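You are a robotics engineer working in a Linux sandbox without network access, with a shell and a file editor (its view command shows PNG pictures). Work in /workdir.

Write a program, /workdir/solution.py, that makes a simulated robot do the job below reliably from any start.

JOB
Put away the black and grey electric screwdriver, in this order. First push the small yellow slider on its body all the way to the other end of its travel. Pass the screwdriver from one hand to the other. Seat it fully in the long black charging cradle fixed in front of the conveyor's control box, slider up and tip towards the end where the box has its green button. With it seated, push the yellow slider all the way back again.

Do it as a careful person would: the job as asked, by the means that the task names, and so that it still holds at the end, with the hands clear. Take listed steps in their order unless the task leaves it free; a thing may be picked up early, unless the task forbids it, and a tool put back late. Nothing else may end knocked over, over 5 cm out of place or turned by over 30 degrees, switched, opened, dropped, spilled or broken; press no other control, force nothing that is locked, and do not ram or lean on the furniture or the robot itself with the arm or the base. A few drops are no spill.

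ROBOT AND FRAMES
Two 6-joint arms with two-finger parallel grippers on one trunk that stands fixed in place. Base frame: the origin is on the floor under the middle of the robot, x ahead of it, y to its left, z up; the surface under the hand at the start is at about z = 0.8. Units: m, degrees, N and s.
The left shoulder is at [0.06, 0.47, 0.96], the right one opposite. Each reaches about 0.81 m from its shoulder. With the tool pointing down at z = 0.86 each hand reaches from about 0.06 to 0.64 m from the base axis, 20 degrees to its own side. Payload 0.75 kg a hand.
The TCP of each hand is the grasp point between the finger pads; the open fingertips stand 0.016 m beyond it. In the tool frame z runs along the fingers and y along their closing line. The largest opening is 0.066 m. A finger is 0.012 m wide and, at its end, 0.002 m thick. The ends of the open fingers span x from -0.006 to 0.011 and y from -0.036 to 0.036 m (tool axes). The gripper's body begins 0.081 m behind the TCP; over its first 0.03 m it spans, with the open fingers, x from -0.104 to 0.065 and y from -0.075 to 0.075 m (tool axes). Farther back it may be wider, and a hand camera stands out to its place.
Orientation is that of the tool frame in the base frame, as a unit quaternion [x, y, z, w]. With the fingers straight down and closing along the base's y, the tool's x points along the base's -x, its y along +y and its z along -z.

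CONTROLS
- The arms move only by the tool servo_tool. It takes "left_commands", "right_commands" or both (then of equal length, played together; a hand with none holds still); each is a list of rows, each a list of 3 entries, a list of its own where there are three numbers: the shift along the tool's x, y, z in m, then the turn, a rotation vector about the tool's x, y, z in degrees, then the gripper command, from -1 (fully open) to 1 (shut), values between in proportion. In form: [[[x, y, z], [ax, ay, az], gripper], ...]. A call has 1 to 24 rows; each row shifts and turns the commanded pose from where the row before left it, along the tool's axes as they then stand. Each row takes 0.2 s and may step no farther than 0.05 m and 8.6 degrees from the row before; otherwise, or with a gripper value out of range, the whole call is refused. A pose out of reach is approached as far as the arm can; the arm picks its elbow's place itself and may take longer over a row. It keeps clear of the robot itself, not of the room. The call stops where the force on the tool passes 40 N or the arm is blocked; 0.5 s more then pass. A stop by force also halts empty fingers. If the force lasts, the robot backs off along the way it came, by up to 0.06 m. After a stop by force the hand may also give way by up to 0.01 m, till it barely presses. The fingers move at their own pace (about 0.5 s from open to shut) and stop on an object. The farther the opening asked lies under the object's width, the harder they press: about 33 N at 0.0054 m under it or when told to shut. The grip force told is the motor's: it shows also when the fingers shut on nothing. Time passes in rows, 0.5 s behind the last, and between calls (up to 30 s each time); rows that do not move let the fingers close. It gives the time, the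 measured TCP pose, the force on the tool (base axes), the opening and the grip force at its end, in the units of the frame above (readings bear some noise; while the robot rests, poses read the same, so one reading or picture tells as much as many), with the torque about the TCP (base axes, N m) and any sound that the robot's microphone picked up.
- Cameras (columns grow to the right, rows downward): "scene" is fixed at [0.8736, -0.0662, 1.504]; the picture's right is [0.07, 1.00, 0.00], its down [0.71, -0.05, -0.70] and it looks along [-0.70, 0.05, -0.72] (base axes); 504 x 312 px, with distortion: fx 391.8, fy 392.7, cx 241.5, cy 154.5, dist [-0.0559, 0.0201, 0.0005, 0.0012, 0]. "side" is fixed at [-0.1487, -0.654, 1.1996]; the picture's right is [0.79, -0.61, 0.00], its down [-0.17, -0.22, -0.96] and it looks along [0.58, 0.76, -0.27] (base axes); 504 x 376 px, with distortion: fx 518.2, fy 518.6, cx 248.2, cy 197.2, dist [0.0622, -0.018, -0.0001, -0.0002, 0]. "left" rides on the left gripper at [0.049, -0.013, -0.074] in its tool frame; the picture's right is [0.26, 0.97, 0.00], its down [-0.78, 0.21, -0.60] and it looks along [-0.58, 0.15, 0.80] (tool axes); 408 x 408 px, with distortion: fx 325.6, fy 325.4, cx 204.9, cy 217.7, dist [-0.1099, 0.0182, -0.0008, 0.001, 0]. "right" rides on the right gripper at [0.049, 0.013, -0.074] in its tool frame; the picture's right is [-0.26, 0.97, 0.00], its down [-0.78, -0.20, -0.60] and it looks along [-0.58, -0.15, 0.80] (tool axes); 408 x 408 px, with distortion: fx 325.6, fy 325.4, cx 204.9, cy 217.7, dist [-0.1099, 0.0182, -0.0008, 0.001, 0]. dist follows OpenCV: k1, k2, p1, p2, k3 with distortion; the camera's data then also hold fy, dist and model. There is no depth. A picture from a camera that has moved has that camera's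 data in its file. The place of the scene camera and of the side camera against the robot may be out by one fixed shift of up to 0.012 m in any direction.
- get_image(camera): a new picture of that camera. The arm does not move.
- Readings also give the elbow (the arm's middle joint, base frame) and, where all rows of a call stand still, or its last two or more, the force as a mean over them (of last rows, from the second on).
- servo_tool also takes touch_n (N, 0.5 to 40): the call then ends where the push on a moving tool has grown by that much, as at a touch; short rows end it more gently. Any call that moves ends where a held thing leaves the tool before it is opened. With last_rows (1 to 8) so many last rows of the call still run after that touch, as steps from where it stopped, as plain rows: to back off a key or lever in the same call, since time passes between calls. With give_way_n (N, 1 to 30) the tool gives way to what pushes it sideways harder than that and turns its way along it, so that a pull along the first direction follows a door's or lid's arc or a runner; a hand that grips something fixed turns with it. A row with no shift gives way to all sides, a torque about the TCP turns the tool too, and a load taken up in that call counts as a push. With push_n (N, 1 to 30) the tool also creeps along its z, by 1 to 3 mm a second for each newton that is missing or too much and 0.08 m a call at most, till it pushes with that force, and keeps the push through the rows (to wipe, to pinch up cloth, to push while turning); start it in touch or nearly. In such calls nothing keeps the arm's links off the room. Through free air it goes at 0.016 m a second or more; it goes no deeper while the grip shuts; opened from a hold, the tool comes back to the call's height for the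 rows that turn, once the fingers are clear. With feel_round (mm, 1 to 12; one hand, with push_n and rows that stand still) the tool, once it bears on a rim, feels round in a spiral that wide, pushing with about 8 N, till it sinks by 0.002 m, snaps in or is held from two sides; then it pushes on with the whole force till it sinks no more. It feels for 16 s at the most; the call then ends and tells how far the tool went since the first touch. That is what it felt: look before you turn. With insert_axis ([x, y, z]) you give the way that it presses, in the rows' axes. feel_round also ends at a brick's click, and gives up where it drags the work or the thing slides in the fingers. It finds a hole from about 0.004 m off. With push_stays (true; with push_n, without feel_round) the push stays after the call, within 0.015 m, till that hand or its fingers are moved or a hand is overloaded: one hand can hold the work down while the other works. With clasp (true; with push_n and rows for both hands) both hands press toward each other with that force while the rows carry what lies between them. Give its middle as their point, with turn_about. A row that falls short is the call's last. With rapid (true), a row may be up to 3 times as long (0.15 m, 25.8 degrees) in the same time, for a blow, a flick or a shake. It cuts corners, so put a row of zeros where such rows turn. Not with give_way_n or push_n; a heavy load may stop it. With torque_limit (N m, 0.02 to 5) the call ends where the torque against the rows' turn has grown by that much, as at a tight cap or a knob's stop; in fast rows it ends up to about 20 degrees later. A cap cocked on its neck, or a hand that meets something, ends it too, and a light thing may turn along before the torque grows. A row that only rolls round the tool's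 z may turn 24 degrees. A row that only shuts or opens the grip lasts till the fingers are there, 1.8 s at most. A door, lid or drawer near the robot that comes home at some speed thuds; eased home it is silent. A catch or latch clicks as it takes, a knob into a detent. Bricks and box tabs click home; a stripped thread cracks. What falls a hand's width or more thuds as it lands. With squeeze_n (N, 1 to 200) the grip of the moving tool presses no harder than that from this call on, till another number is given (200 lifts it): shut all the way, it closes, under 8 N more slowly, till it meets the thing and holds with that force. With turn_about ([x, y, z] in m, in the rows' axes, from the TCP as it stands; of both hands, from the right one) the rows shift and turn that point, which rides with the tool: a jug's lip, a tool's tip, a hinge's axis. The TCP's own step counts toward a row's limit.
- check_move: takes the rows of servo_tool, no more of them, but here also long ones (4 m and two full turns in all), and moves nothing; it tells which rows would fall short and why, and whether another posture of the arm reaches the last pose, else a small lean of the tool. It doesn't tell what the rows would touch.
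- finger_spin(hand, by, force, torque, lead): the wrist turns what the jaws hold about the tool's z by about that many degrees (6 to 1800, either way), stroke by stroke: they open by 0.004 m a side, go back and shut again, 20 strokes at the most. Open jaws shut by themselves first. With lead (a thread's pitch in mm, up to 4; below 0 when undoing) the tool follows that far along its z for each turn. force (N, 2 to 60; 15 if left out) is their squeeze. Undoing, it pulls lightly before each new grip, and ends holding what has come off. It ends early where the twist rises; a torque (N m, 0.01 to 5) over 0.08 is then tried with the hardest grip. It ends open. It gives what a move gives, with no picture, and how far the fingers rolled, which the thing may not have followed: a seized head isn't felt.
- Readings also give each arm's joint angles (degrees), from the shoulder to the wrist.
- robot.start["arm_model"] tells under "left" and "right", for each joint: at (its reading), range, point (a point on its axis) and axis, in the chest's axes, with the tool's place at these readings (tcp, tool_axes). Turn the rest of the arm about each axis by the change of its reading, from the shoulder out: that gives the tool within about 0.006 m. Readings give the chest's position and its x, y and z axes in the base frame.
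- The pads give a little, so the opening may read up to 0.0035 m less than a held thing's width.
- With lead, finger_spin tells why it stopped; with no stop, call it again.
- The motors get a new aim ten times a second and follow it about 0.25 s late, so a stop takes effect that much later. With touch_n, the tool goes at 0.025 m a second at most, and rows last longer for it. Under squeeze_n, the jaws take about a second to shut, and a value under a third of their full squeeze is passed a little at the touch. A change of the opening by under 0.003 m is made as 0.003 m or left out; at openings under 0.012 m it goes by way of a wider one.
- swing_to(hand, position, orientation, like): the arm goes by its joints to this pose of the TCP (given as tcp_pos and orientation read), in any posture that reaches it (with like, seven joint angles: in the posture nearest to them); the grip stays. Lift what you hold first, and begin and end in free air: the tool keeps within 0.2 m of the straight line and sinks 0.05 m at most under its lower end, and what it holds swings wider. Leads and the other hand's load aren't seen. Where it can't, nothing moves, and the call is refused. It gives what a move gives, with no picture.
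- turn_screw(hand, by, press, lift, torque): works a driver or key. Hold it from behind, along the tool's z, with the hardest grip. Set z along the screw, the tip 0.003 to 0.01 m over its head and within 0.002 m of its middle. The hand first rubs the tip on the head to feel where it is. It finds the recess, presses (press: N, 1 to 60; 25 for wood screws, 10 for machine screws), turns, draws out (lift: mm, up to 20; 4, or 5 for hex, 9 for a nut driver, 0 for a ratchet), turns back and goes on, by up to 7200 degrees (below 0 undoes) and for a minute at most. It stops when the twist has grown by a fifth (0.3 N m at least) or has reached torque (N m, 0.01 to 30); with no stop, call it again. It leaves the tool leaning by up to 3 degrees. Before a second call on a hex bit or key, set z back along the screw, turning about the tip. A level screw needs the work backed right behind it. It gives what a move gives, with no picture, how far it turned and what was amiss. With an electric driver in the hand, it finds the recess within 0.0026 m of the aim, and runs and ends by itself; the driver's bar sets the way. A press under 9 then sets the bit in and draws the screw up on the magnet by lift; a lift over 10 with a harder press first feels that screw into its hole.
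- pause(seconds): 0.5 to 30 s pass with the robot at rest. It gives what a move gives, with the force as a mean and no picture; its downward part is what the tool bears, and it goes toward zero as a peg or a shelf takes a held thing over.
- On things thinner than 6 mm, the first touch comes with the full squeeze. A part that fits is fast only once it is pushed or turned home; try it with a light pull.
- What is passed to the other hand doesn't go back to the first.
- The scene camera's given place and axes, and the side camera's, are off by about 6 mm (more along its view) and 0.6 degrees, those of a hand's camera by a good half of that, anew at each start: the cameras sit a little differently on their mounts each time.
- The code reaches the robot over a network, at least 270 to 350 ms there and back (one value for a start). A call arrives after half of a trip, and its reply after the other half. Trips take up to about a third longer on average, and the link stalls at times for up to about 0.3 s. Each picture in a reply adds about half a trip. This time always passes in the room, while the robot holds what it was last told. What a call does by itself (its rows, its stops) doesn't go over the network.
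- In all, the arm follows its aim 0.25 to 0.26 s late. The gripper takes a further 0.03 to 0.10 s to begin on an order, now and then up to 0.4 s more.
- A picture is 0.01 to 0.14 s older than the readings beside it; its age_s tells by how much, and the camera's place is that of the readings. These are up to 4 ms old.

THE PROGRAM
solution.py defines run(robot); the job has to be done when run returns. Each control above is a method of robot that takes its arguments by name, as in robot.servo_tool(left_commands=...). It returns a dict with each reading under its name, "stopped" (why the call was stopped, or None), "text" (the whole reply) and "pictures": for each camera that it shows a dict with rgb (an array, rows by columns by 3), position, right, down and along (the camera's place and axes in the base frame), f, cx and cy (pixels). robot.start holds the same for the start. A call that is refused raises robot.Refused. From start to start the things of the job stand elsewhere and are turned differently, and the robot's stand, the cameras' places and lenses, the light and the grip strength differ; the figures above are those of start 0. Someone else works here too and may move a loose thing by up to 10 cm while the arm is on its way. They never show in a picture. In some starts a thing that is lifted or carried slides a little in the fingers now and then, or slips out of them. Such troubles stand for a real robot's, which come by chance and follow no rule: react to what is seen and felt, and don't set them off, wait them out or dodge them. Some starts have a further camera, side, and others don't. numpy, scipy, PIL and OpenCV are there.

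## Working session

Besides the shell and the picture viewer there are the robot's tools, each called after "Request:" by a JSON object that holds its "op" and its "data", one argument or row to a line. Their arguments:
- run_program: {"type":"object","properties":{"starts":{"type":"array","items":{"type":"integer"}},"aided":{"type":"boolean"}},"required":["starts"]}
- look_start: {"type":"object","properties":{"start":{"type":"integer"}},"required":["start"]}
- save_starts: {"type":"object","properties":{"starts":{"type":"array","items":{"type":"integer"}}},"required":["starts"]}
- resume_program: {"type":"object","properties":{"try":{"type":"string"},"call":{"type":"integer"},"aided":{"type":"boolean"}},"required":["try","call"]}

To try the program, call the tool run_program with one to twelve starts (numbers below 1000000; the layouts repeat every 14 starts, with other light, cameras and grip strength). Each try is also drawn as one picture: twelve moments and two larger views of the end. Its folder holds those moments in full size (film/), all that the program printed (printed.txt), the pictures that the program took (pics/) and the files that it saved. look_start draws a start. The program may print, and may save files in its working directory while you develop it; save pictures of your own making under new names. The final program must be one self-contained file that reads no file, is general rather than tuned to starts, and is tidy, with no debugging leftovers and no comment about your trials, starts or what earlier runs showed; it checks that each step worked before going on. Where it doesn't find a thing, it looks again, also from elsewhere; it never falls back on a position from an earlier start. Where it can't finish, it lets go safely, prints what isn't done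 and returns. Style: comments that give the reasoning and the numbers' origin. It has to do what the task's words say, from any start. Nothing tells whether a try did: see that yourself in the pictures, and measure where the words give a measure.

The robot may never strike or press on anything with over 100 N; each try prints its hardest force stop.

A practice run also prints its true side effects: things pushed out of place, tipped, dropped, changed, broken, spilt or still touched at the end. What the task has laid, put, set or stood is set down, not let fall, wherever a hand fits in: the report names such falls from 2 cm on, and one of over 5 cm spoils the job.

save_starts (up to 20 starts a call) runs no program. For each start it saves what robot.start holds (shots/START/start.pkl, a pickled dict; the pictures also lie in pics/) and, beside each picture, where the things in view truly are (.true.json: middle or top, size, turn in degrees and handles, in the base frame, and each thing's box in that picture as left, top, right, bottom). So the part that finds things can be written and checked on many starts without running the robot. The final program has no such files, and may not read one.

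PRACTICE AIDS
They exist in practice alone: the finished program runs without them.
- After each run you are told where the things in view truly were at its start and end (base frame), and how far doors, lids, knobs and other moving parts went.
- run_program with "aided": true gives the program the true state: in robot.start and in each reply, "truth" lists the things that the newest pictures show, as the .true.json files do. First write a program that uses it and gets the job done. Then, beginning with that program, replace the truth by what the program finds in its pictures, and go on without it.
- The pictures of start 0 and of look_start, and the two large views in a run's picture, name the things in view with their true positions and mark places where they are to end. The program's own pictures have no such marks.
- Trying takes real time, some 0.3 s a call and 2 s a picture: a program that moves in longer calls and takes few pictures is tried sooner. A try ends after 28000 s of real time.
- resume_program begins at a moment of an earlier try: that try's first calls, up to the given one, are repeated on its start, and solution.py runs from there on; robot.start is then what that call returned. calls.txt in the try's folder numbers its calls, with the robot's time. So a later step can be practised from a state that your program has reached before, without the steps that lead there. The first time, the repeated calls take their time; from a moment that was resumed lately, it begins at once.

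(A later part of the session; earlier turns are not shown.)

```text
truly, at the start (base frame, m): screwdriver direction slider middle [0.303, -0.02, 0.841], slid to 0.0 (shut 0.0, open 0.009); electric screwdriver middle [0.324, -0.05, 0.819], turned -55.0 degrees; charging cradle top [0.517, -0.15, 0.812], turned -90.0 degrees; screwdriver chuck middle [0.267, 0.031, 0.819], slid to -0.0 (shut 0.0, open 0.003); screwdriver bit middle [0.252, 0.052, 0.819], turned to 0.0 degrees (shut 0.0, open 360.0); green start button middle [0.588, -0.148, 0.866], slid to -0.0 (shut 0.0, open 0.004); red stop button middle [0.588, -0.195, 0.866], slid to -0.0 (shut 0.0, open 0.004); belt direction switch middle [0.588, -0.247, 0.87], turned to 45.0 degrees (shut -45.0, open 45.0); steel screw dish middle [0.605, 0.024, 0.809], turned -90.0 degrees; belt speed dial middle [0.588, -0.302, 0.87], turned to 0.0 degrees (shut -135.0, open 135.0); main switch middle [0.642, -0.29, 0.87], turned to 90.0 degrees (shut 0.0, open 90.0); emergency stop button middle [0.615, -0.363, 0.884], slid to 0.0 (shut 0.0, open 0.006)
truly, at the end (base frame, m): screwdriver direction slider middle [0.516, -0.114, 0.853], slid to 0.0 (shut 0.0, open 0.009); electric screwdriver middle [0.517, -0.151, 0.831], turned -90.0 degrees; charging cradle top [0.517, -0.15, 0.812], turned -90.0 degrees; belt speed dial middle [0.588, -0.302, 0.87], turned to 0.0 degrees (shut -135.0, open 135.0); emergency stop button middle [0.615, -0.363, 0.884], slid to 0.0 (shut 0.0, open 0.006); belt direction switch middle [0.588, -0.247, 0.87], turned to 45.0 degrees (shut -45.0, open 45.0); red stop button middle [0.588, -0.195, 0.866], slid to -0.0 (shut 0.0, open 0.004); lid middle [0.628, -0.51, 0.943], turned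 -90.0 degrees; main switch middle [0.642, -0.29, 0.87], turned to 90.0 degrees (shut 0.0, open 90.0); contact block slider middle [0.536, -0.61, 0.845], slid to 0.045 (shut 0.0, open 0.045); green start button middle [0.588, -0.148, 0.866], slid to -0.0 (shut 0.0, open 0.004); detergent bottle middle [0.628, -0.51, 0.874], turned -90.0 degrees; yellow code scanner middle [0.535, 0.61, 0.813], turned -90.0 degrees; screwdriver chuck middle [0.516, -0.052, 0.831], slid to -0.0 (shut 0.0, open 0.003); black test lead middle [0.539, -0.694, 0.866]; screwdriver bit middle [0.516, -0.026, 0.831], turned to -0.0 degrees (shut 0.0, open 360.0)
truly, parts that move: screwdriver direction slider slides from 0 (shut) to 9 (open) mm: 0 at the start, 0 to 9 on the way, 0 at the end; screwdriver chuck slides from 0 (shut) to 3 (open) mm: -0 at the start, -0 to -0 on the way, -0 at the end; screwdriver bit turns from 0 (shut) to 360 (open) degrees: 0 at the start, 0 to 0 on the way, -0 at the end; green start button slides from 0 (shut) to 4 (open) mm: -0 at the start, -0 to -0 on the way, -0 at the end; red stop button slides from 0 (shut) to 4 (open) mm: -0 at the start, -0 to -0 on the way, -0 at the end; belt direction switch turns from -45 (shut) to 45 (open) degrees: 45 at the start, 45 to 45 on the way, 45 at the end; belt speed dial turns from -135 (shut) to 135 (open) degrees: 0 at the start, 0 to 0 on the way, 0 at the end; main switch turns from 0 (shut) to 90 (open) degrees: 90 at the start, 90 to 90 on the way, 90 at the end
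Done.

start 304: the program ran to its end; ended at 190 s after 92 calls; force stops 0; side effects: none; picture: runs/029_start304/film.png
truly, at the start (base frame, m): screwdriver direction slider middle [0.334, -0.016, 0.841], slid to 0.0 (shut 0.0, open 0.009); electric screwdriver middle [0.339, -0.053, 0.819], turned -82.0 degrees; charging cradle top [0.517, -0.1, 0.812], turned -90.0 degrees; screwdriver bit middle [0.321, 0.07, 0.819], turned to -0.0 degrees (shut 0.0, open 360.0); screwdriver chuck middle [0.325, 0.045, 0.819], slid to -0.0 (shut 0.0, open 0.003); pan head screw middle [0.504, 0.031, 0.807], turned 137.0 degrees; pan head screw middle [0.508, 0.043, 0.807], turned -62.0 degrees; pan head screw middle [0.516, 0.055, 0.807], turned 9.0 degrees; pan head screw middle [0.518, 0.042, 0.807], turned 155.0 degrees; pan head screw middle [0.515, 0.029, 0.807], turned 19.0 degrees; steel screw dish middle [0.518, 0.035, 0.809], turned -90.0 degrees; pan head screw middle [0.529, 0.043, 0.807], turned -68.0 degrees; pan head screw middle [0.528, 0.031, 0.807], turned 142.0 degrees; green start button middle [0.588, -0.098, 0.866], slid to -0.0 (shut 0.0, open 0.004); red stop button middle [0.588, -0.145, 0.866], slid to -0.0 (shut 0.0, open 0.004); belt direction switch middle [0.588, -0.197, 0.87], turned to 45.0 degrees (shut -45.0, open 45.0)
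truly, at the end (base frame, m): screwdriver direction slider middle [0.518, -0.064, 0.853], slid to -0.0 (shut 0.0, open 0.009); electric screwdriver middle [0.518, -0.101, 0.831], turned -90.0 degrees; charging cradle top [0.517, -0.1, 0.812], turned -90.0 degrees; belt speed dial middle [0.588, -0.252, 0.87], turned to 0.0 degrees (shut -135.0, open 135.0); emergency stop button middle [0.615, -0.313, 0.884], slid to 0.0 (shut 0.0, open 0.006); lid middle [0.628, -0.46, 0.943], turned -90.0 degrees; contact block slider middle [0.536, -0.56, 0.845], slid to 0.045 (shut 0.0, open 0.045); belt direction switch middle [0.588, -0.197, 0.87], turned to 45.0 degrees (shut -45.0, open 45.0); detergent bottle middle [0.628, -0.46, 0.874], turned -90.0 degrees; red stop button middle [0.588, -0.145, 0.866], slid to -0.0 (shut 0.0, open 0.004); main switch middle [0.642, -0.24, 0.87], turned to 90.0 degrees (shut 0.0, open 90.0); black test lead middle [0.539, -0.644, 0.866]; green start button middle [0.588, -0.098, 0.866], slid to -0.0 (shut 0.0, open 0.004); screwdriver bit middle [0.518, 0.023, 0.831], turned to -0.0 degrees (shut 0.0, open 360.0); steel screw dish middle [0.518, 0.035, 0.809], turned -90.0 degrees; sponge tub middle [0.626, -0.59, 0.82], turned -90.0 degrees
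truly, parts that move: screwdriver direction slider slides from 0 (shut) to 9 (open) mm: 0 at the start, 0 to 9 on the way, -0 at the end; screwdriver bit turns from 0 (shut) to 360 (open) degrees: -0 at the start, -0 to -0 on the way, -0 at the end; screwdriver chuck slides from 0 (shut) to 3 (open) mm: -0 at the start, -0 to -0 on the way, -0 at the end; green start button slides from 0 (shut) to 4 (open) mm: -0 at the start, -0 to -0 on the way, -0 at the end; red stop button slides from 0 (shut) to 4 (open) mm: -0 at the start, -0 to -0 on the way, -0 at the end; belt direction switch turns from -45 (shut) to 45 (open) degrees: 45 at the start, 45 to 45 on the way, 45 at the end; belt speed dial turns from -135 (shut) to 135 (open) degrees: 0 at the start, 0 to 0 on the way, 0 at the end; emergency stop button slides from 0 (shut) to 6 (open) mm: 0 at the start, 0 to 0 on the way, 0 at the end
Done.

start 305: the program ran to its end; ended at 188 s after 92 calls; force stops 0; side effects: none; picture: runs/029_start305/film.png
truly, at the start (base frame, m): screwdriver direction slider middle [0.339, 0.331, 0.841], slid to 0.0 (shut 0.0, open 0.009); electric screwdriver middle [0.376, 0.331, 0.819], turned 0.0 degrees; charging cradle top [0.567, -0.1, 0.812], turned -90.0 degrees; screwdriver chuck middle [0.277, 0.331, 0.819], slid to -0.0 (shut 0.0, open 0.003); contact block slider middle [0.586, -0.56, 0.845], slid to 0.045 (shut 0.0, open 0.045); screwdriver bit middle [0.251, 0.33, 0.819], turned to -0.0 degrees (shut 0.0, open 360.0); lid middle [0.678, -0.46, 0.943], turned -90.0 degrees; black test lead middle [0.589, -0.644, 0.866]; detergent bottle middle [0.678, -0.46, 0.874], turned -90.0 degrees; emergency stop button middle [0.665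, -0.313, 0.884], slid to 0.0 (shut 0.0, open 0.006); belt speed dial middle [0.638, -0.252, 0.87], turned to 0.0 degrees (shut -135.0, open 135.0); sponge tub middle [0.676, -0.59, 0.82], turned -90.0 degrees; cross screwdriver middle [0.43, -0.79, 0.815], turned -86.0 degrees; belt direction switch middle [0.638, -0.197, 0.87], turned to 45.0 degrees (shut -45.0, open 45.0); antistatic brush middle [0.35, -0.781, 0.805], turned -96.0 degrees; main switch middle [0.692, -0.24, 0.87], turned to 90.0 degrees (shut 0.0, open 90.0)
truly, at the end (base frame, m): screwdriver direction slider middle [0.568, -0.063, 0.853], slid to 0.0 (shut 0.0, open 0.009); electric screwdriver middle [0.568, -0.1, 0.831], turned -90.0 degrees; charging cradle top [0.567, -0.1, 0.812], turned -90.0 degrees; belt speed dial middle [0.638, -0.252, 0.87], turned to 0.0 degrees (shut -135.0, open 135.0); contact block slider middle [0.586, -0.56, 0.845], slid to 0.045 (shut 0.0, open 0.045); emergency stop button middle [0.665, -0.313, 0.884], slid to 0.0 (shut 0.0, open 0.006); lid middle [0.678, -0.46, 0.943], turned -90.0 degrees; belt direction switch middle [0.638, -0.197, 0.87], turned to 45.0 degrees (shut -45.0, open 45.0); detergent bottle middle [0.678, -0.46, 0.874], turned -90.0 degrees; red stop button middle [0.638, -0.145, 0.866], slid to -0.0 (shut 0.0, open 0.004); pan head screw middle [0.644, 0.212, 0.807], turned -62.0 degrees; pan head screw middle [0.641, 0.2, 0.807], turned 137.0 degrees; black test lead middle [0.589, -0.644, 0.866]; pan head screw middle [0.653, 0.225, 0.807], turned 9.0 degrees; main switch middle [0.692, -0.24, 0.87], turned to 90.0 degrees (shut 0.0, open 90.0); pan head screw middle [0.655, 0.211, 0.807], turned 155.0 degrees
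truly, parts that move: screwdriver direction slider slides from 0 (shut) to 9 (open) mm: 0 at the start, 0 to 9 on the way, 0 at the end; screwdriver chuck slides from 0 (shut) to 3 (open) mm: -0 at the start, -0 to -0 on the way, -0 at the end; contact block slider slides from 0 (shut) to 45 (open) mm: 45 at the start, 45 to 45 on the way, 45 at the end; screwdriver bit turns from 0 (shut) to 360 (open) degrees: -0 at the start, -0 to -0 on the way, -0 at the end; emergency stop button slides from 0 (shut) to 6 (open) mm: 0 at the start, 0 to 0 on the way, 0 at the end; belt speed dial turns from -135 (shut) to 135 (open) degrees: 0 at the start, 0 to 0 on the way, 0 at the end; belt direction switch turns from -45 (shut) to 45 (open) degrees: 45 at the start, 45 to 45 on the way, 45 at the end; main switch turns from 0 (shut) to 90 (open) degrees: 90 at the start, 90 to 90 on the way, 90 at the end
Done.

start 306: the program ran to its end; ended at 188 s after 95 calls; force stops 0; side effects: none; picture: runs/029_start306/film.png
truly, at the start (base frame, m): screwdriver direction slider middle [0.375, 0.064, 0.841], slid to 0.0 (shut 0.0, open 0.009); electric screwdriver middle [0.368, 0.028, 0.819], turned -102.0 degrees; charging cradle top [0.517, -0.05, 0.812], turned -90.0 degrees; screwdriver chuck middle [0.389, 0.125, 0.819], slid to -0.0 (shut 0.0, open 0.003); screwdriver bit middle [0.394, 0.15, 0.819], turned to 0.0 degrees (shut 0.0, open 360.0); red stop button middle [0.588, -0.095, 0.866], slid to -0.0 (shut 0.0, open 0.004); belt direction switch middle [0.588, -0.147, 0.87], turned to 45.0 degrees (shut -45.0, open 45.0); green start button middle [0.588, -0.048, 0.866], slid to -0.0 (shut 0.0, open 0.004); steel screw dish middle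 [0.508, 0.085, 0.809], turned -90.0 degrees; belt speed dial middle [0.588, -0.202, 0.87], turned to 0.0 degrees (shut -135.0, open 135.0); emergency stop button middle [0.615, -0.263, 0.884], slid to 0.0 (shut 0.0, open 0.006); main switch middle [0.642, -0.19, 0.87], turned to 90.0 degrees (shut 0.0, open 90.0); lid middle [0.628, -0.41, 0.943], turned -90.0 degrees
truly, at the end (base frame, m): screwdriver direction slider middle [0.518, -0.009, 0.853], slid to 0.0 (shut 0.0, open 0.009); electric screwdriver middle [0.518, -0.046, 0.831], turned -90.0 degrees; charging cradle top [0.517, -0.05, 0.812], turned -90.0 degrees; contact block slider middle [0.536, -0.51, 0.845], slid to 0.045 (shut 0.0, open 0.045); lid middle [0.628, -0.41, 0.943], turned -90.0 degrees; emergency stop button middle [0.615, -0.263, 0.884], slid to 0.0 (shut 0.0, open 0.006); belt speed dial middle [0.588, -0.202, 0.87], turned to 0.0 degrees (shut -135.0, open 135.0); black test lead middle [0.539, -0.594, 0.866]; detergent bottle middle [0.628, -0.41, 0.874], turned -90.0 degrees; belt direction switch middle [0.588, -0.147, 0.87], turned to 45.0 degrees (shut -45.0, open 45.0); screwdriver bit middle [0.518, 0.078, 0.831], turned to -0.0 degrees (shut 0.0, open 360.0); test supply switch middle [0.48, -0.695, 0.884], turned to -45.0 degrees (shut -45.0, open 45.0); steel screw dish middle [0.508, 0.085, 0.809], turned -90.0 degrees; main switch middle [0.642, -0.19, 0.87], turned to 90.0 degrees (shut 0.0, open 90.0); screwdriver chuck middle [0.518, 0.053, 0.831], slid to -0.0 (shut 0.0, open 0.003); red stop button middle [0.588, -0.095, 0.866], slid to -0.0 (shut 0.0, open 0.004)
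truly, parts that move: screwdriver direction slider slides from 0 (shut) to 9 (open) mm: 0 at the start, 0 to 9 on the way, 0 at the end; screwdriver chuck slides from 0 (shut) to 3 (open) mm: -0 at the start, -0 to -0 on the way, -0 at the end; screwdriver bit turns from 0 (shut) to 360 (open) degrees: 0 at the start, 0 to 0 on the way, -0 at the end; red stop button slides from 0 (shut) to 4 (open) mm: -0 at the start, -0 to -0 on the way, -0 at the end; belt direction switch turns from -45 (shut) to 45 (open) degrees: 45 at the start, 45 to 45 on the way, 45 at the end; green start button slides from 0 (shut) to 4 (open) mm: -0 at the start, -0 to -0 on the way, -0 at the end; belt speed dial turns from -135 (shut) to 135 (open) degrees: 0 at the start, 0 to 0 on the way, 0 at the end; emergency stop button slides from 0 (shut) to 6 (open) mm: 0 at the start, 0 to 0 on the way, 0 at the end
Done.

start 307: the program ran to its end; ended at 192 s after 95 calls; force stops 0; side effects: none; picture: runs/029_start307/film.png
truly, at the start (base frame, m): screwdriver direction slider middle [0.416, 0.013, 0.841], slid to 0.0 (shut 0.0, open 0.009); electric screwdriver middle [0.43, -0.022, 0.819], turned -68.0 degrees; charging cradle top [0.567, -0.15, 0.812], turned -90.0 degrees; screwdriver bit middle [0.383, 0.094, 0.819], turned to 0.0 degrees (shut 0.0, open 360.0); screwdriver chuck middle [0.392, 0.07, 0.819], slid to -0.0 (shut 0.0, open 0.003); red stop button middle [0.638, -0.195, 0.866], slid to -0.0 (shut 0.0, open 0.004); green start button middle [0.638, -0.148, 0.866], slid to -0.0 (shut 0.0, open 0.004); belt direction switch middle [0.638, -0.247, 0.87], turned to 45.0 degrees (shut -45.0, open 45.0); belt speed dial middle [0.638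, -0.302, 0.87], turned to 0.0 degrees (shut -135.0, open 135.0); emergency stop button middle [0.665, -0.363, 0.884], slid to 0.0 (shut 0.0, open 0.006); main switch middle [0.692, -0.29, 0.87], turned to 90.0 degrees (shut 0.0, open 90.0); steel screw dish middle [0.655, -0.05, 0.809], turned -90.0 degrees; lid middle [0.678, -0.51, 0.943], turned -90.0 degrees
truly, at the end (base frame, m): screwdriver direction slider middle [0.568, -0.111, 0.853], slid to 0.0 (shut 0.0, open 0.009); electric screwdriver middle [0.568, -0.148, 0.831], turned -90.0 degrees; charging cradle top [0.567, -0.15, 0.812], turned -90.0 degrees; belt speed dial middle [0.638, -0.302, 0.87], turned to 0.0 degrees (shut -135.0, open 135.0); belt direction switch middle [0.638, -0.247, 0.87], turned to 45.0 degrees (shut -45.0, open 45.0); emergency stop button middle [0.665, -0.363, 0.884], slid to 0.0 (shut 0.0, open 0.006); red stop button middle [0.638, -0.195, 0.866], slid to -0.0 (shut 0.0, open 0.004); lid middle [0.678, -0.51, 0.943], turned -90.0 degrees; contact block slider middle [0.586, -0.61, 0.845], slid to 0.045 (shut 0.0, open 0.045); green start button middle [0.638, -0.148, 0.866], slid to -0.0 (shut 0.0, open 0.004); main switch middle [0.692, -0.29, 0.87], turned to 90.0 degrees (shut 0.0, open 90.0); yellow code scanner middle [0.585, 0.61, 0.813], turned -90.0 degrees; detergent bottle middle [0.678, -0.51, 0.874], turned -90.0 degrees; screwdriver chuck middle [0.568, -0.049, 0.831], slid to -0.0 (shut 0.0, open 0.003)
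truly, parts that move: screwdriver direction slider slides from 0 (shut) to 9 (open) mm: 0 at the start, 0 to 9 on the way, 0 at the end; screwdriver bit turns from 0 (shut) to 360 (open) degrees: 0 at the start, 0 to 0 on the way, 0 at the end; screwdriver chuck slides from 0 (shut) to 3 (open) mm: -0 at the start, -0 to -0 on the way, -0 at the end; red stop button slides from 0 (shut) to 4 (open) mm: -0 at the start, -0 to -0 on the way, -0 at the end; green start button slides from 0 (shut) to 4 (open) mm: -0 at the start, -0 to -0 on the way, -0 at the end; belt direction switch turns from -45 (shut) to 45 (open) degrees: 45 at the start, 45 to 45 on the way, 45 at the end; belt speed dial turns from -135 (shut) to 135 (open) degrees: 0 at the start, 0 to 0 on the way, 0 at the end; emergency stop button slides from 0 (shut) to 6 (open) mm: 0 at the start, 0 to 0 on the way, 0 at the end
Done.

start 308: the program ran to its end; ended at 182 s after 90 calls; force stops 0; side effects: none; picture: runs/029_start308/film.png
truly, at the start (base frame, m): screwdriver direction slider middle [0.316, 0.063, 0.841], slid to 0.0 (shut 0.0, open 0.009); electric screwdriver middle [0.353, 0.069, 0.819], turned 10.0 degrees; charging cradle top [0.517, -0.15, 0.812], turned -90.0 degrees; screwdriver chuck middle [0.255, 0.052, 0.819], slid to -0.0 (shut 0.0, open 0.003); screwdriver bit middle [0.23, 0.048, 0.819], turned to -0.0 degrees (shut 0.0, open 360.0); green start button middle [0.588, -0.148, 0.866], slid to -0.0 (shut 0.0, open 0.004); red stop button middle [0.588, -0.195, 0.866], slid to -0.0 (shut 0.0, open 0.004); belt direction switch middle [0.588, -0.247, 0.87], turned to 45.0 degrees (shut -45.0, open 45.0); steel screw dish middle [0.605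, 0.136, 0.809], turned -90.0 degrees; belt speed dial middle [0.588, -0.302, 0.87], turned to 0.0 degrees (shut -135.0, open 135.0); main switch middle [0.642, -0.29, 0.87], turned to 90.0 degrees (shut 0.0, open 90.0); emergency stop button middle [0.615, -0.363, 0.884], slid to 0.0 (shut 0.0, open 0.006)
truly, at the end (base frame, m): screwdriver direction slider middle [0.518, -0.113, 0.853], slid to 0.0001 (shut 0.0, open 0.009); electric screwdriver middle [0.518, -0.15, 0.831], turned -90.0 degrees; charging cradle top [0.517, -0.15, 0.812], turned -90.0 degrees; belt speed dial middle [0.588, -0.302, 0.87], turned to 0.0 degrees (shut -135.0, open 135.0); belt direction switch middle [0.588, -0.247, 0.87], turned to 45.0 degrees (shut -45.0, open 45.0); emergency stop button middle [0.615, -0.363, 0.884], slid to 0.0 (shut 0.0, open 0.006); red stop button middle [0.588, -0.195, 0.866], slid to -0.0 (shut 0.0, open 0.004); lid middle [0.628, -0.51, 0.943], turned -90.0 degrees; main switch middle [0.642, -0.29, 0.87], turned to 90.0 degrees (shut 0.0, open 90.0); contact block slider middle [0.536, -0.61, 0.845], slid to 0.045 (shut 0.0, open 0.045); green start button middle [0.588, -0.148, 0.866], slid to -0.0 (shut 0.0, open 0.004); detergent bottle middle [0.628, -0.51, 0.874], turned -90.0 degrees; yellow code scanner middle [0.535, 0.61, 0.813], turned -90.0 degrees; screwdriver chuck middle [0.518, -0.051, 0.831], slid to -0.0 (shut 0.0, open 0.003); steel screw dish middle [0.605, 0.136, 0.809], turned -90.0 degrees; black test lead middle [0.539, -0.694, 0.866]
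truly, parts that move: screwdriver direction slider slides from 0 (shut) to 9 (open) mm: 0 at the start, 0 to 9 on the way, 0.1 at the end; screwdriver chuck slides from 0 (shut) to 3 (open) mm: -0 at the start, -0 to -0 on the way, -0 at the end; screwdriver bit turns from 0 (shut) to 360 (open) degrees: -0 at the start, -0 to -0 on the way, 0 at the end; green start button slides from 0 (shut) to 4 (open) mm: -0 at the start, -0 to -0 on the way, -0 at the end; red stop button slides from 0 (shut) to 4 (open) mm: -0 at the start, -0 to -0 on the way, -0 at the end; belt direction switch turns from -45 (shut) to 45 (open) degrees: 45 at the start, 45 to 45 on the way, 45 at the end; belt speed dial turns from -135 (shut) to 135 (open) degrees: 0 at the start, 0 to 0 on the way, 0 at the end; main switch turns from 0 (shut) to 90 (open) degrees: 90 at the start, 90 to 90 on the way, 90 at the end
Done.

start 309: the program ran to its end; ended at 184 s after 90 calls; force stops 0; side effects: none; picture: runs/029_start309/film.png
truly, at the start (base frame, m): screwdriver direction slider middle [0.407, 0.184, 0.841], slid to 0.0 (shut 0.0, open 0.009); electric screwdriver middle [0.423, 0.151, 0.819], turned -65.0 degrees; charging cradle top [0.517, -0.1, 0.812], turned -90.0 degrees; screwdriver bit middle [0.371, 0.264, 0.819], turned to 0.0 degrees (shut 0.0, open 360.0); screwdriver chuck middle [0.381, 0.241, 0.819], slid to -0.0 (shut 0.0, open 0.003); green start button middle [0.588, -0.098, 0.866], slid to -0.0 (shut 0.0, open 0.004); red stop button middle [0.588, -0.145, 0.866], slid to -0.0 (shut 0.0, open 0.004); belt direction switch middle [0.588, -0.197, 0.87], turned to 45.0 degrees (shut -45.0, open 45.0); belt speed dial middle [0.588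, -0.252, 0.87], turned to 0.0 degrees (shut -135.0, open 135.0); main switch middle [0.642, -0.24, 0.87], turned to 90.0 degrees (shut 0.0, open 90.0); steel screw dish middle [0.605, 0.101, 0.809], turned -90.0 degrees; emergency stop button middle [0.615, -0.313, 0.884], slid to 0.0 (shut 0.0, open 0.006)
truly, at the end (base frame, m): screwdriver direction slider middle [0.518, -0.062, 0.853], slid to 0.0 (shut 0.0, open 0.009); electric screwdriver middle [0.518, -0.099, 0.831], turned -90.0 degrees; charging cradle top [0.517, -0.1, 0.812], turned -90.0 degrees; belt speed dial middle [0.588, -0.252, 0.87], turned to 0.0 degrees (shut -135.0, open 135.0); emergency stop button middle [0.615, -0.313, 0.884], slid to 0.0 (shut 0.0, open 0.006); contact block slider middle [0.536, -0.56, 0.845], slid to 0.045 (shut 0.0, open 0.045); lid middle [0.628, -0.46, 0.943], turned -90.0 degrees; belt direction switch middle [0.588, -0.197, 0.87], turned to 45.0 degrees (shut -45.0, open 45.0); detergent bottle middle [0.628, -0.46, 0.874], turned -90.0 degrees; red stop button middle [0.588, -0.145, 0.866], slid to -0.0 (shut 0.0, open 0.004); main switch middle [0.642, -0.24, 0.87], turned to 90.0 degrees (shut 0.0, open 90.0); black test lead middle [0.539, -0.644, 0.866]; green start button middle [0.588, -0.098, 0.866], slid to -0.0 (shut 0.0, open 0.004); screwdriver bit middle [0.518, 0.026, 0.831], turned to 0.0 degrees (shut 0.0, open 360.0); test supply switch middle [0.48, -0.745, 0.884], turned to -45.0 degrees (shut -45.0, open 45.0); sponge tub middle [0.626, -0.59, 0.82], turned -90.0 degrees
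truly, parts that move: screwdriver direction slider slides from 0 (shut) to 9 (open) mm: 0 at the start, 0 to 9 on the way, 0 at the end; screwdriver bit turns from 0 (shut) to 360 (open) degrees: 0 at the start, 0 to 0 on the way, 0 at the end; screwdriver chuck slides from 0 (shut) to 3 (open) mm: -0 at the start, -0 to -0 on the way, -0 at the end; green start button slides from 0 (shut) to 4 (open) mm: -0 at the start, -0 to -0 on the way, -0 at the end; red stop button slides from 0 (shut) to 4 (open) mm: -0 at the start, -0 to -0 on the way, -0 at the end; belt direction switch turns from -45 (shut) to 45 (open) degrees: 45 at the start, 45 to 45 on the way, 45 at the end; belt speed dial turns from -135 (shut) to 135 (open) degrees: 0 at the start, 0 to 0 on the way, 0 at the end; main switch turns from 0 (shut) to 90 (open) degrees: 90 at the start, 90 to 90 on the way, 90 at the end
Done.

start 310: the program ran to its end; ended at 176 s after 89 calls; force stops 0; side effects: none; picture: runs/029_start310/film.png
truly, at the start (base frame, m): screwdriver direction slider middle [0.351, 0.341, 0.841], slid to 0.0 (shut 0.0, open 0.009); electric screwdriver middle [0.362, 0.305, 0.819], turned -73.0 degrees; charging cradle top [0.517, -0.1, 0.812], turned -90.0 degrees; lid middle [0.628, -0.46, 0.943], turned -90.0 degrees; contact block slider middle [0.536, -0.56, 0.845], slid to 0.045 (shut 0.0, open 0.045); black test lead middle [0.539, -0.644, 0.866]; detergent bottle middle [0.628, -0.46, 0.874], turned -90.0 degrees; screwdriver chuck middle [0.334, 0.4, 0.819], slid to -0.0 (shut 0.0, open 0.003); screwdriver bit middle [0.326, 0.425, 0.819], turned to -0.0 degrees (shut 0.0, open 360.0); emergency stop button middle [0.615, -0.313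, 0.884], slid to 0.0 (shut 0.0, open 0.006); test supply switch middle [0.48, -0.745, 0.884], turned to -45.0 degrees (shut -45.0, open 45.0); belt speed dial middle [0.588, -0.252, 0.87], turned to 0.0 degrees (shut -135.0, open 135.0); sponge tub middle [0.626, -0.59, 0.82], turned -90.0 degrees; belt direction switch middle [0.588, -0.197, 0.87], turned to 45.0 degrees (shut -45.0, open 45.0); main switch middle [0.642, -0.24, 0.87], turned to 90.0 degrees (shut 0.0, open 90.0); cross screwdriver middle [0.38, -0.79, 0.815], turned -86.0 degrees
truly, at the end (base frame, m): screwdriver direction slider middle [0.518, -0.062, 0.853], slid to 0.0 (shut 0.0, open 0.009); electric screwdriver middle [0.518, -0.099, 0.831], turned -90.0 degrees; charging cradle top [0.517, -0.1, 0.812], turned -90.0 degrees; belt speed dial middle [0.588, -0.252, 0.87], turned to 0.0 degrees (shut -135.0, open 135.0); emergency stop button middle [0.615, -0.313, 0.884], slid to 0.0 (shut 0.0, open 0.006); contact block slider middle [0.536, -0.56, 0.845], slid to 0.045 (shut 0.0, open 0.045); lid middle [0.628, -0.46, 0.943], turned -90.0 degrees; belt direction switch middle [0.588, -0.197, 0.87], turned to 45.0 degrees (shut -45.0, open 45.0); detergent bottle middle [0.628, -0.46, 0.874], turned -90.0 degrees; red stop button middle [0.588, -0.145, 0.866], slid to -0.0 (shut 0.0, open 0.004); main switch middle [0.642, -0.24, 0.87], turned to 90.0 degrees (shut 0.0, open 90.0); black test lead middle [0.539, -0.644, 0.866]; steel screw dish middle [0.605, 0.184, 0.809], turned -90.0 degrees; green start button middle [0.588, -0.098, 0.866], slid to -0.0 (shut 0.0, open 0.004); yellow code scanner middle [0.535, 0.66, 0.813], turned -90.0 degrees; screwdriver bit middle [0.518, 0.026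, 0.831], turned to -0.0 degrees (shut 0.0, open 360.0)
truly, parts that move: screwdriver direction slider slides from 0 (shut) to 9 (open) mm: 0 at the start, 0 to 9 on the way, 0 at the end; contact block slider slides from 0 (shut) to 45 (open) mm: 45 at the start, 45 to 45 on the way, 45 at the end; screwdriver chuck slides from 0 (shut) to 3 (open) mm: -0 at the start, -0 to -0 on the way, -0 at the end; screwdriver bit turns from 0 (shut) to 360 (open) degrees: -0 at the start, -0 to -0 on the way, -0 at the end; emergency stop button slides from 0 (shut) to 6 (open) mm: 0 at the start, 0 to 0 on the way, 0 at the end; test supply switch turns from -45 (shut) to 45 (open) degrees: -45 at the start, -45 to -45 on the way, -45 at the end; belt speed dial turns from -135 (shut) to 135 (open) degrees: 0 at the start, 0 to 0 on the way, 0 at the end; belt direction switch turns from -45 (shut) to 45 (open) degrees: 45 at the start, 45 to 45 on the way, 45 at the end
Done.

start 311: the program ran to its end; ended at 217 s after 108 calls; force stops 0; side effects: none; picture: runs/029_start311/film.png
truly, at the start (base frame, m): screwdriver direction slider middle [0.326, 0.14, 0.841], slid to 0.0 (shut 0.0, open 0.009); electric screwdriver middle [0.354, 0.117, 0.819], turned -39.0 degrees; charging cradle top [0.517, -0.1, 0.812], turned -90.0 degrees; screwdriver chuck middle [0.277, 0.179, 0.819], slid to -0.0 (shut 0.0, open 0.003); screwdriver bit middle [0.257, 0.195, 0.819], turned to 0.0 degrees (shut 0.0, open 360.0); green start button middle [0.588, -0.098, 0.866], slid to -0.0 (shut 0.0, open 0.004); red stop button middle [0.588, -0.145, 0.866], slid to -0.0 (shut 0.0, open 0.004); belt direction switch middle [0.588, -0.197, 0.87],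 turned to 45.0 degrees (shut -45.0, open 45.0); belt speed dial middle [0.588, -0.252, 0.87], turned to 0.0 degrees (shut -135.0, open 135.0); main switch middle [0.642, -0.24, 0.87], turned to 90.0 degrees (shut 0.0, open 90.0); steel screw dish middle [0.605, 0.193, 0.809], turned -90.0 degrees
truly, at the end (base frame, m): screwdriver direction slider middle [0.518, -0.064, 0.853], slid to 0.0 (shut 0.0, open 0.009); electric screwdriver middle [0.518, -0.101, 0.831], turned -90.0 degrees; charging cradle top [0.517, -0.1, 0.812], turned -90.0 degrees; belt speed dial middle [0.588, -0.252, 0.87], turned to 0.0 degrees (shut -135.0, open 135.0); emergency stop button middle [0.615, -0.313, 0.884], slid to 0.0 (shut 0.0, open 0.006); contact block slider middle [0.536, -0.56, 0.845], slid to 0.045 (shut 0.0, open 0.045); lid middle [0.628, -0.46, 0.943], turned -90.0 degrees; belt direction switch middle [0.588, -0.197, 0.87], turned to 45.0 degrees (shut -45.0, open 45.0); detergent bottle middle [0.628, -0.46, 0.874], turned -90.0 degrees; red stop button middle [0.588, -0.145, 0.866], slid to -0.0 (shut 0.0, open 0.004); main switch middle [0.642, -0.24, 0.87], turned to 90.0 degrees (shut 0.0, open 90.0); black test lead middle [0.539, -0.644, 0.866]; steel screw dish middle [0.605, 0.193, 0.809], turned -90.0 degrees; green start button middle [0.588, -0.098, 0.866], slid to -0.0 (shut 0.0, open 0.004); yellow code scanner middle [0.535, 0.66, 0.813], turned -90.0 degrees; screwdriver bit middle [0.518, 0.023, 0.831], turned to 0.0 degrees (shut 0.0, open 360.0)
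truly, parts that move: screwdriver direction slider slides from 0 (shut) to 9 (open) mm: 0 at the start, 0 to 9 on the way, 0 at the end; screwdriver chuck slides from 0 (shut) to 3 (open) mm: -0 at the start, -0 to -0 on the way, -0 at the end; screwdriver bit turns from 0 (shut) to 360 (open) degrees: 0 at the start, 0 to 0 on the way, 0 at the end; green start button slides from 0 (shut) to 4 (open) mm: -0 at the start, -0 to -0 on the way, -0 at the end; red stop button slides from 0 (shut) to 4 (open) mm: -0 at the start, -0 to -0 on the way, -0 at the end; belt direction switch turns from -45 (shut) to 45 (open) degrees: 45 at the start, 45 to 45 on the way, 45 at the end; belt speed dial turns from -135 (shut) to 135 (open) degrees: 0 at the start, 0 to 0 on the way, 0 at the end; main switch turns from 0 (shut) to 90 (open) degrees: 90 at the start, 90 to 90 on the way, 90 at the end
Starting over from where things are: stopped in row 6 (left hand): the held thing left the tool; the commanded pose is now the measured one
Done.
```

```bash
cd /workdir; cmp solution.py dev/release_v3.py && echo same; ls runs/ | tail -5; ls runs/029* | head -40
```

```text
same
029_start307
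029_start308
029_start309
029_start310
029_start311
runs/029_start300:
calls.txt
film
film.png
pics
printed.txt
solution.py

runs/029_start301:
calls.txt
film
film.png
pics
printed.txt
solution.py

runs/029_start302:
calls.txt
film
film.png
pics
printed.txt
solution.py

runs/029_start303:
calls.txt
film
film.png
pics
printed.txt
solution.py

runs/029_start304:
calls.txt
film
film.png
pics
printed.txt
solution.py
```

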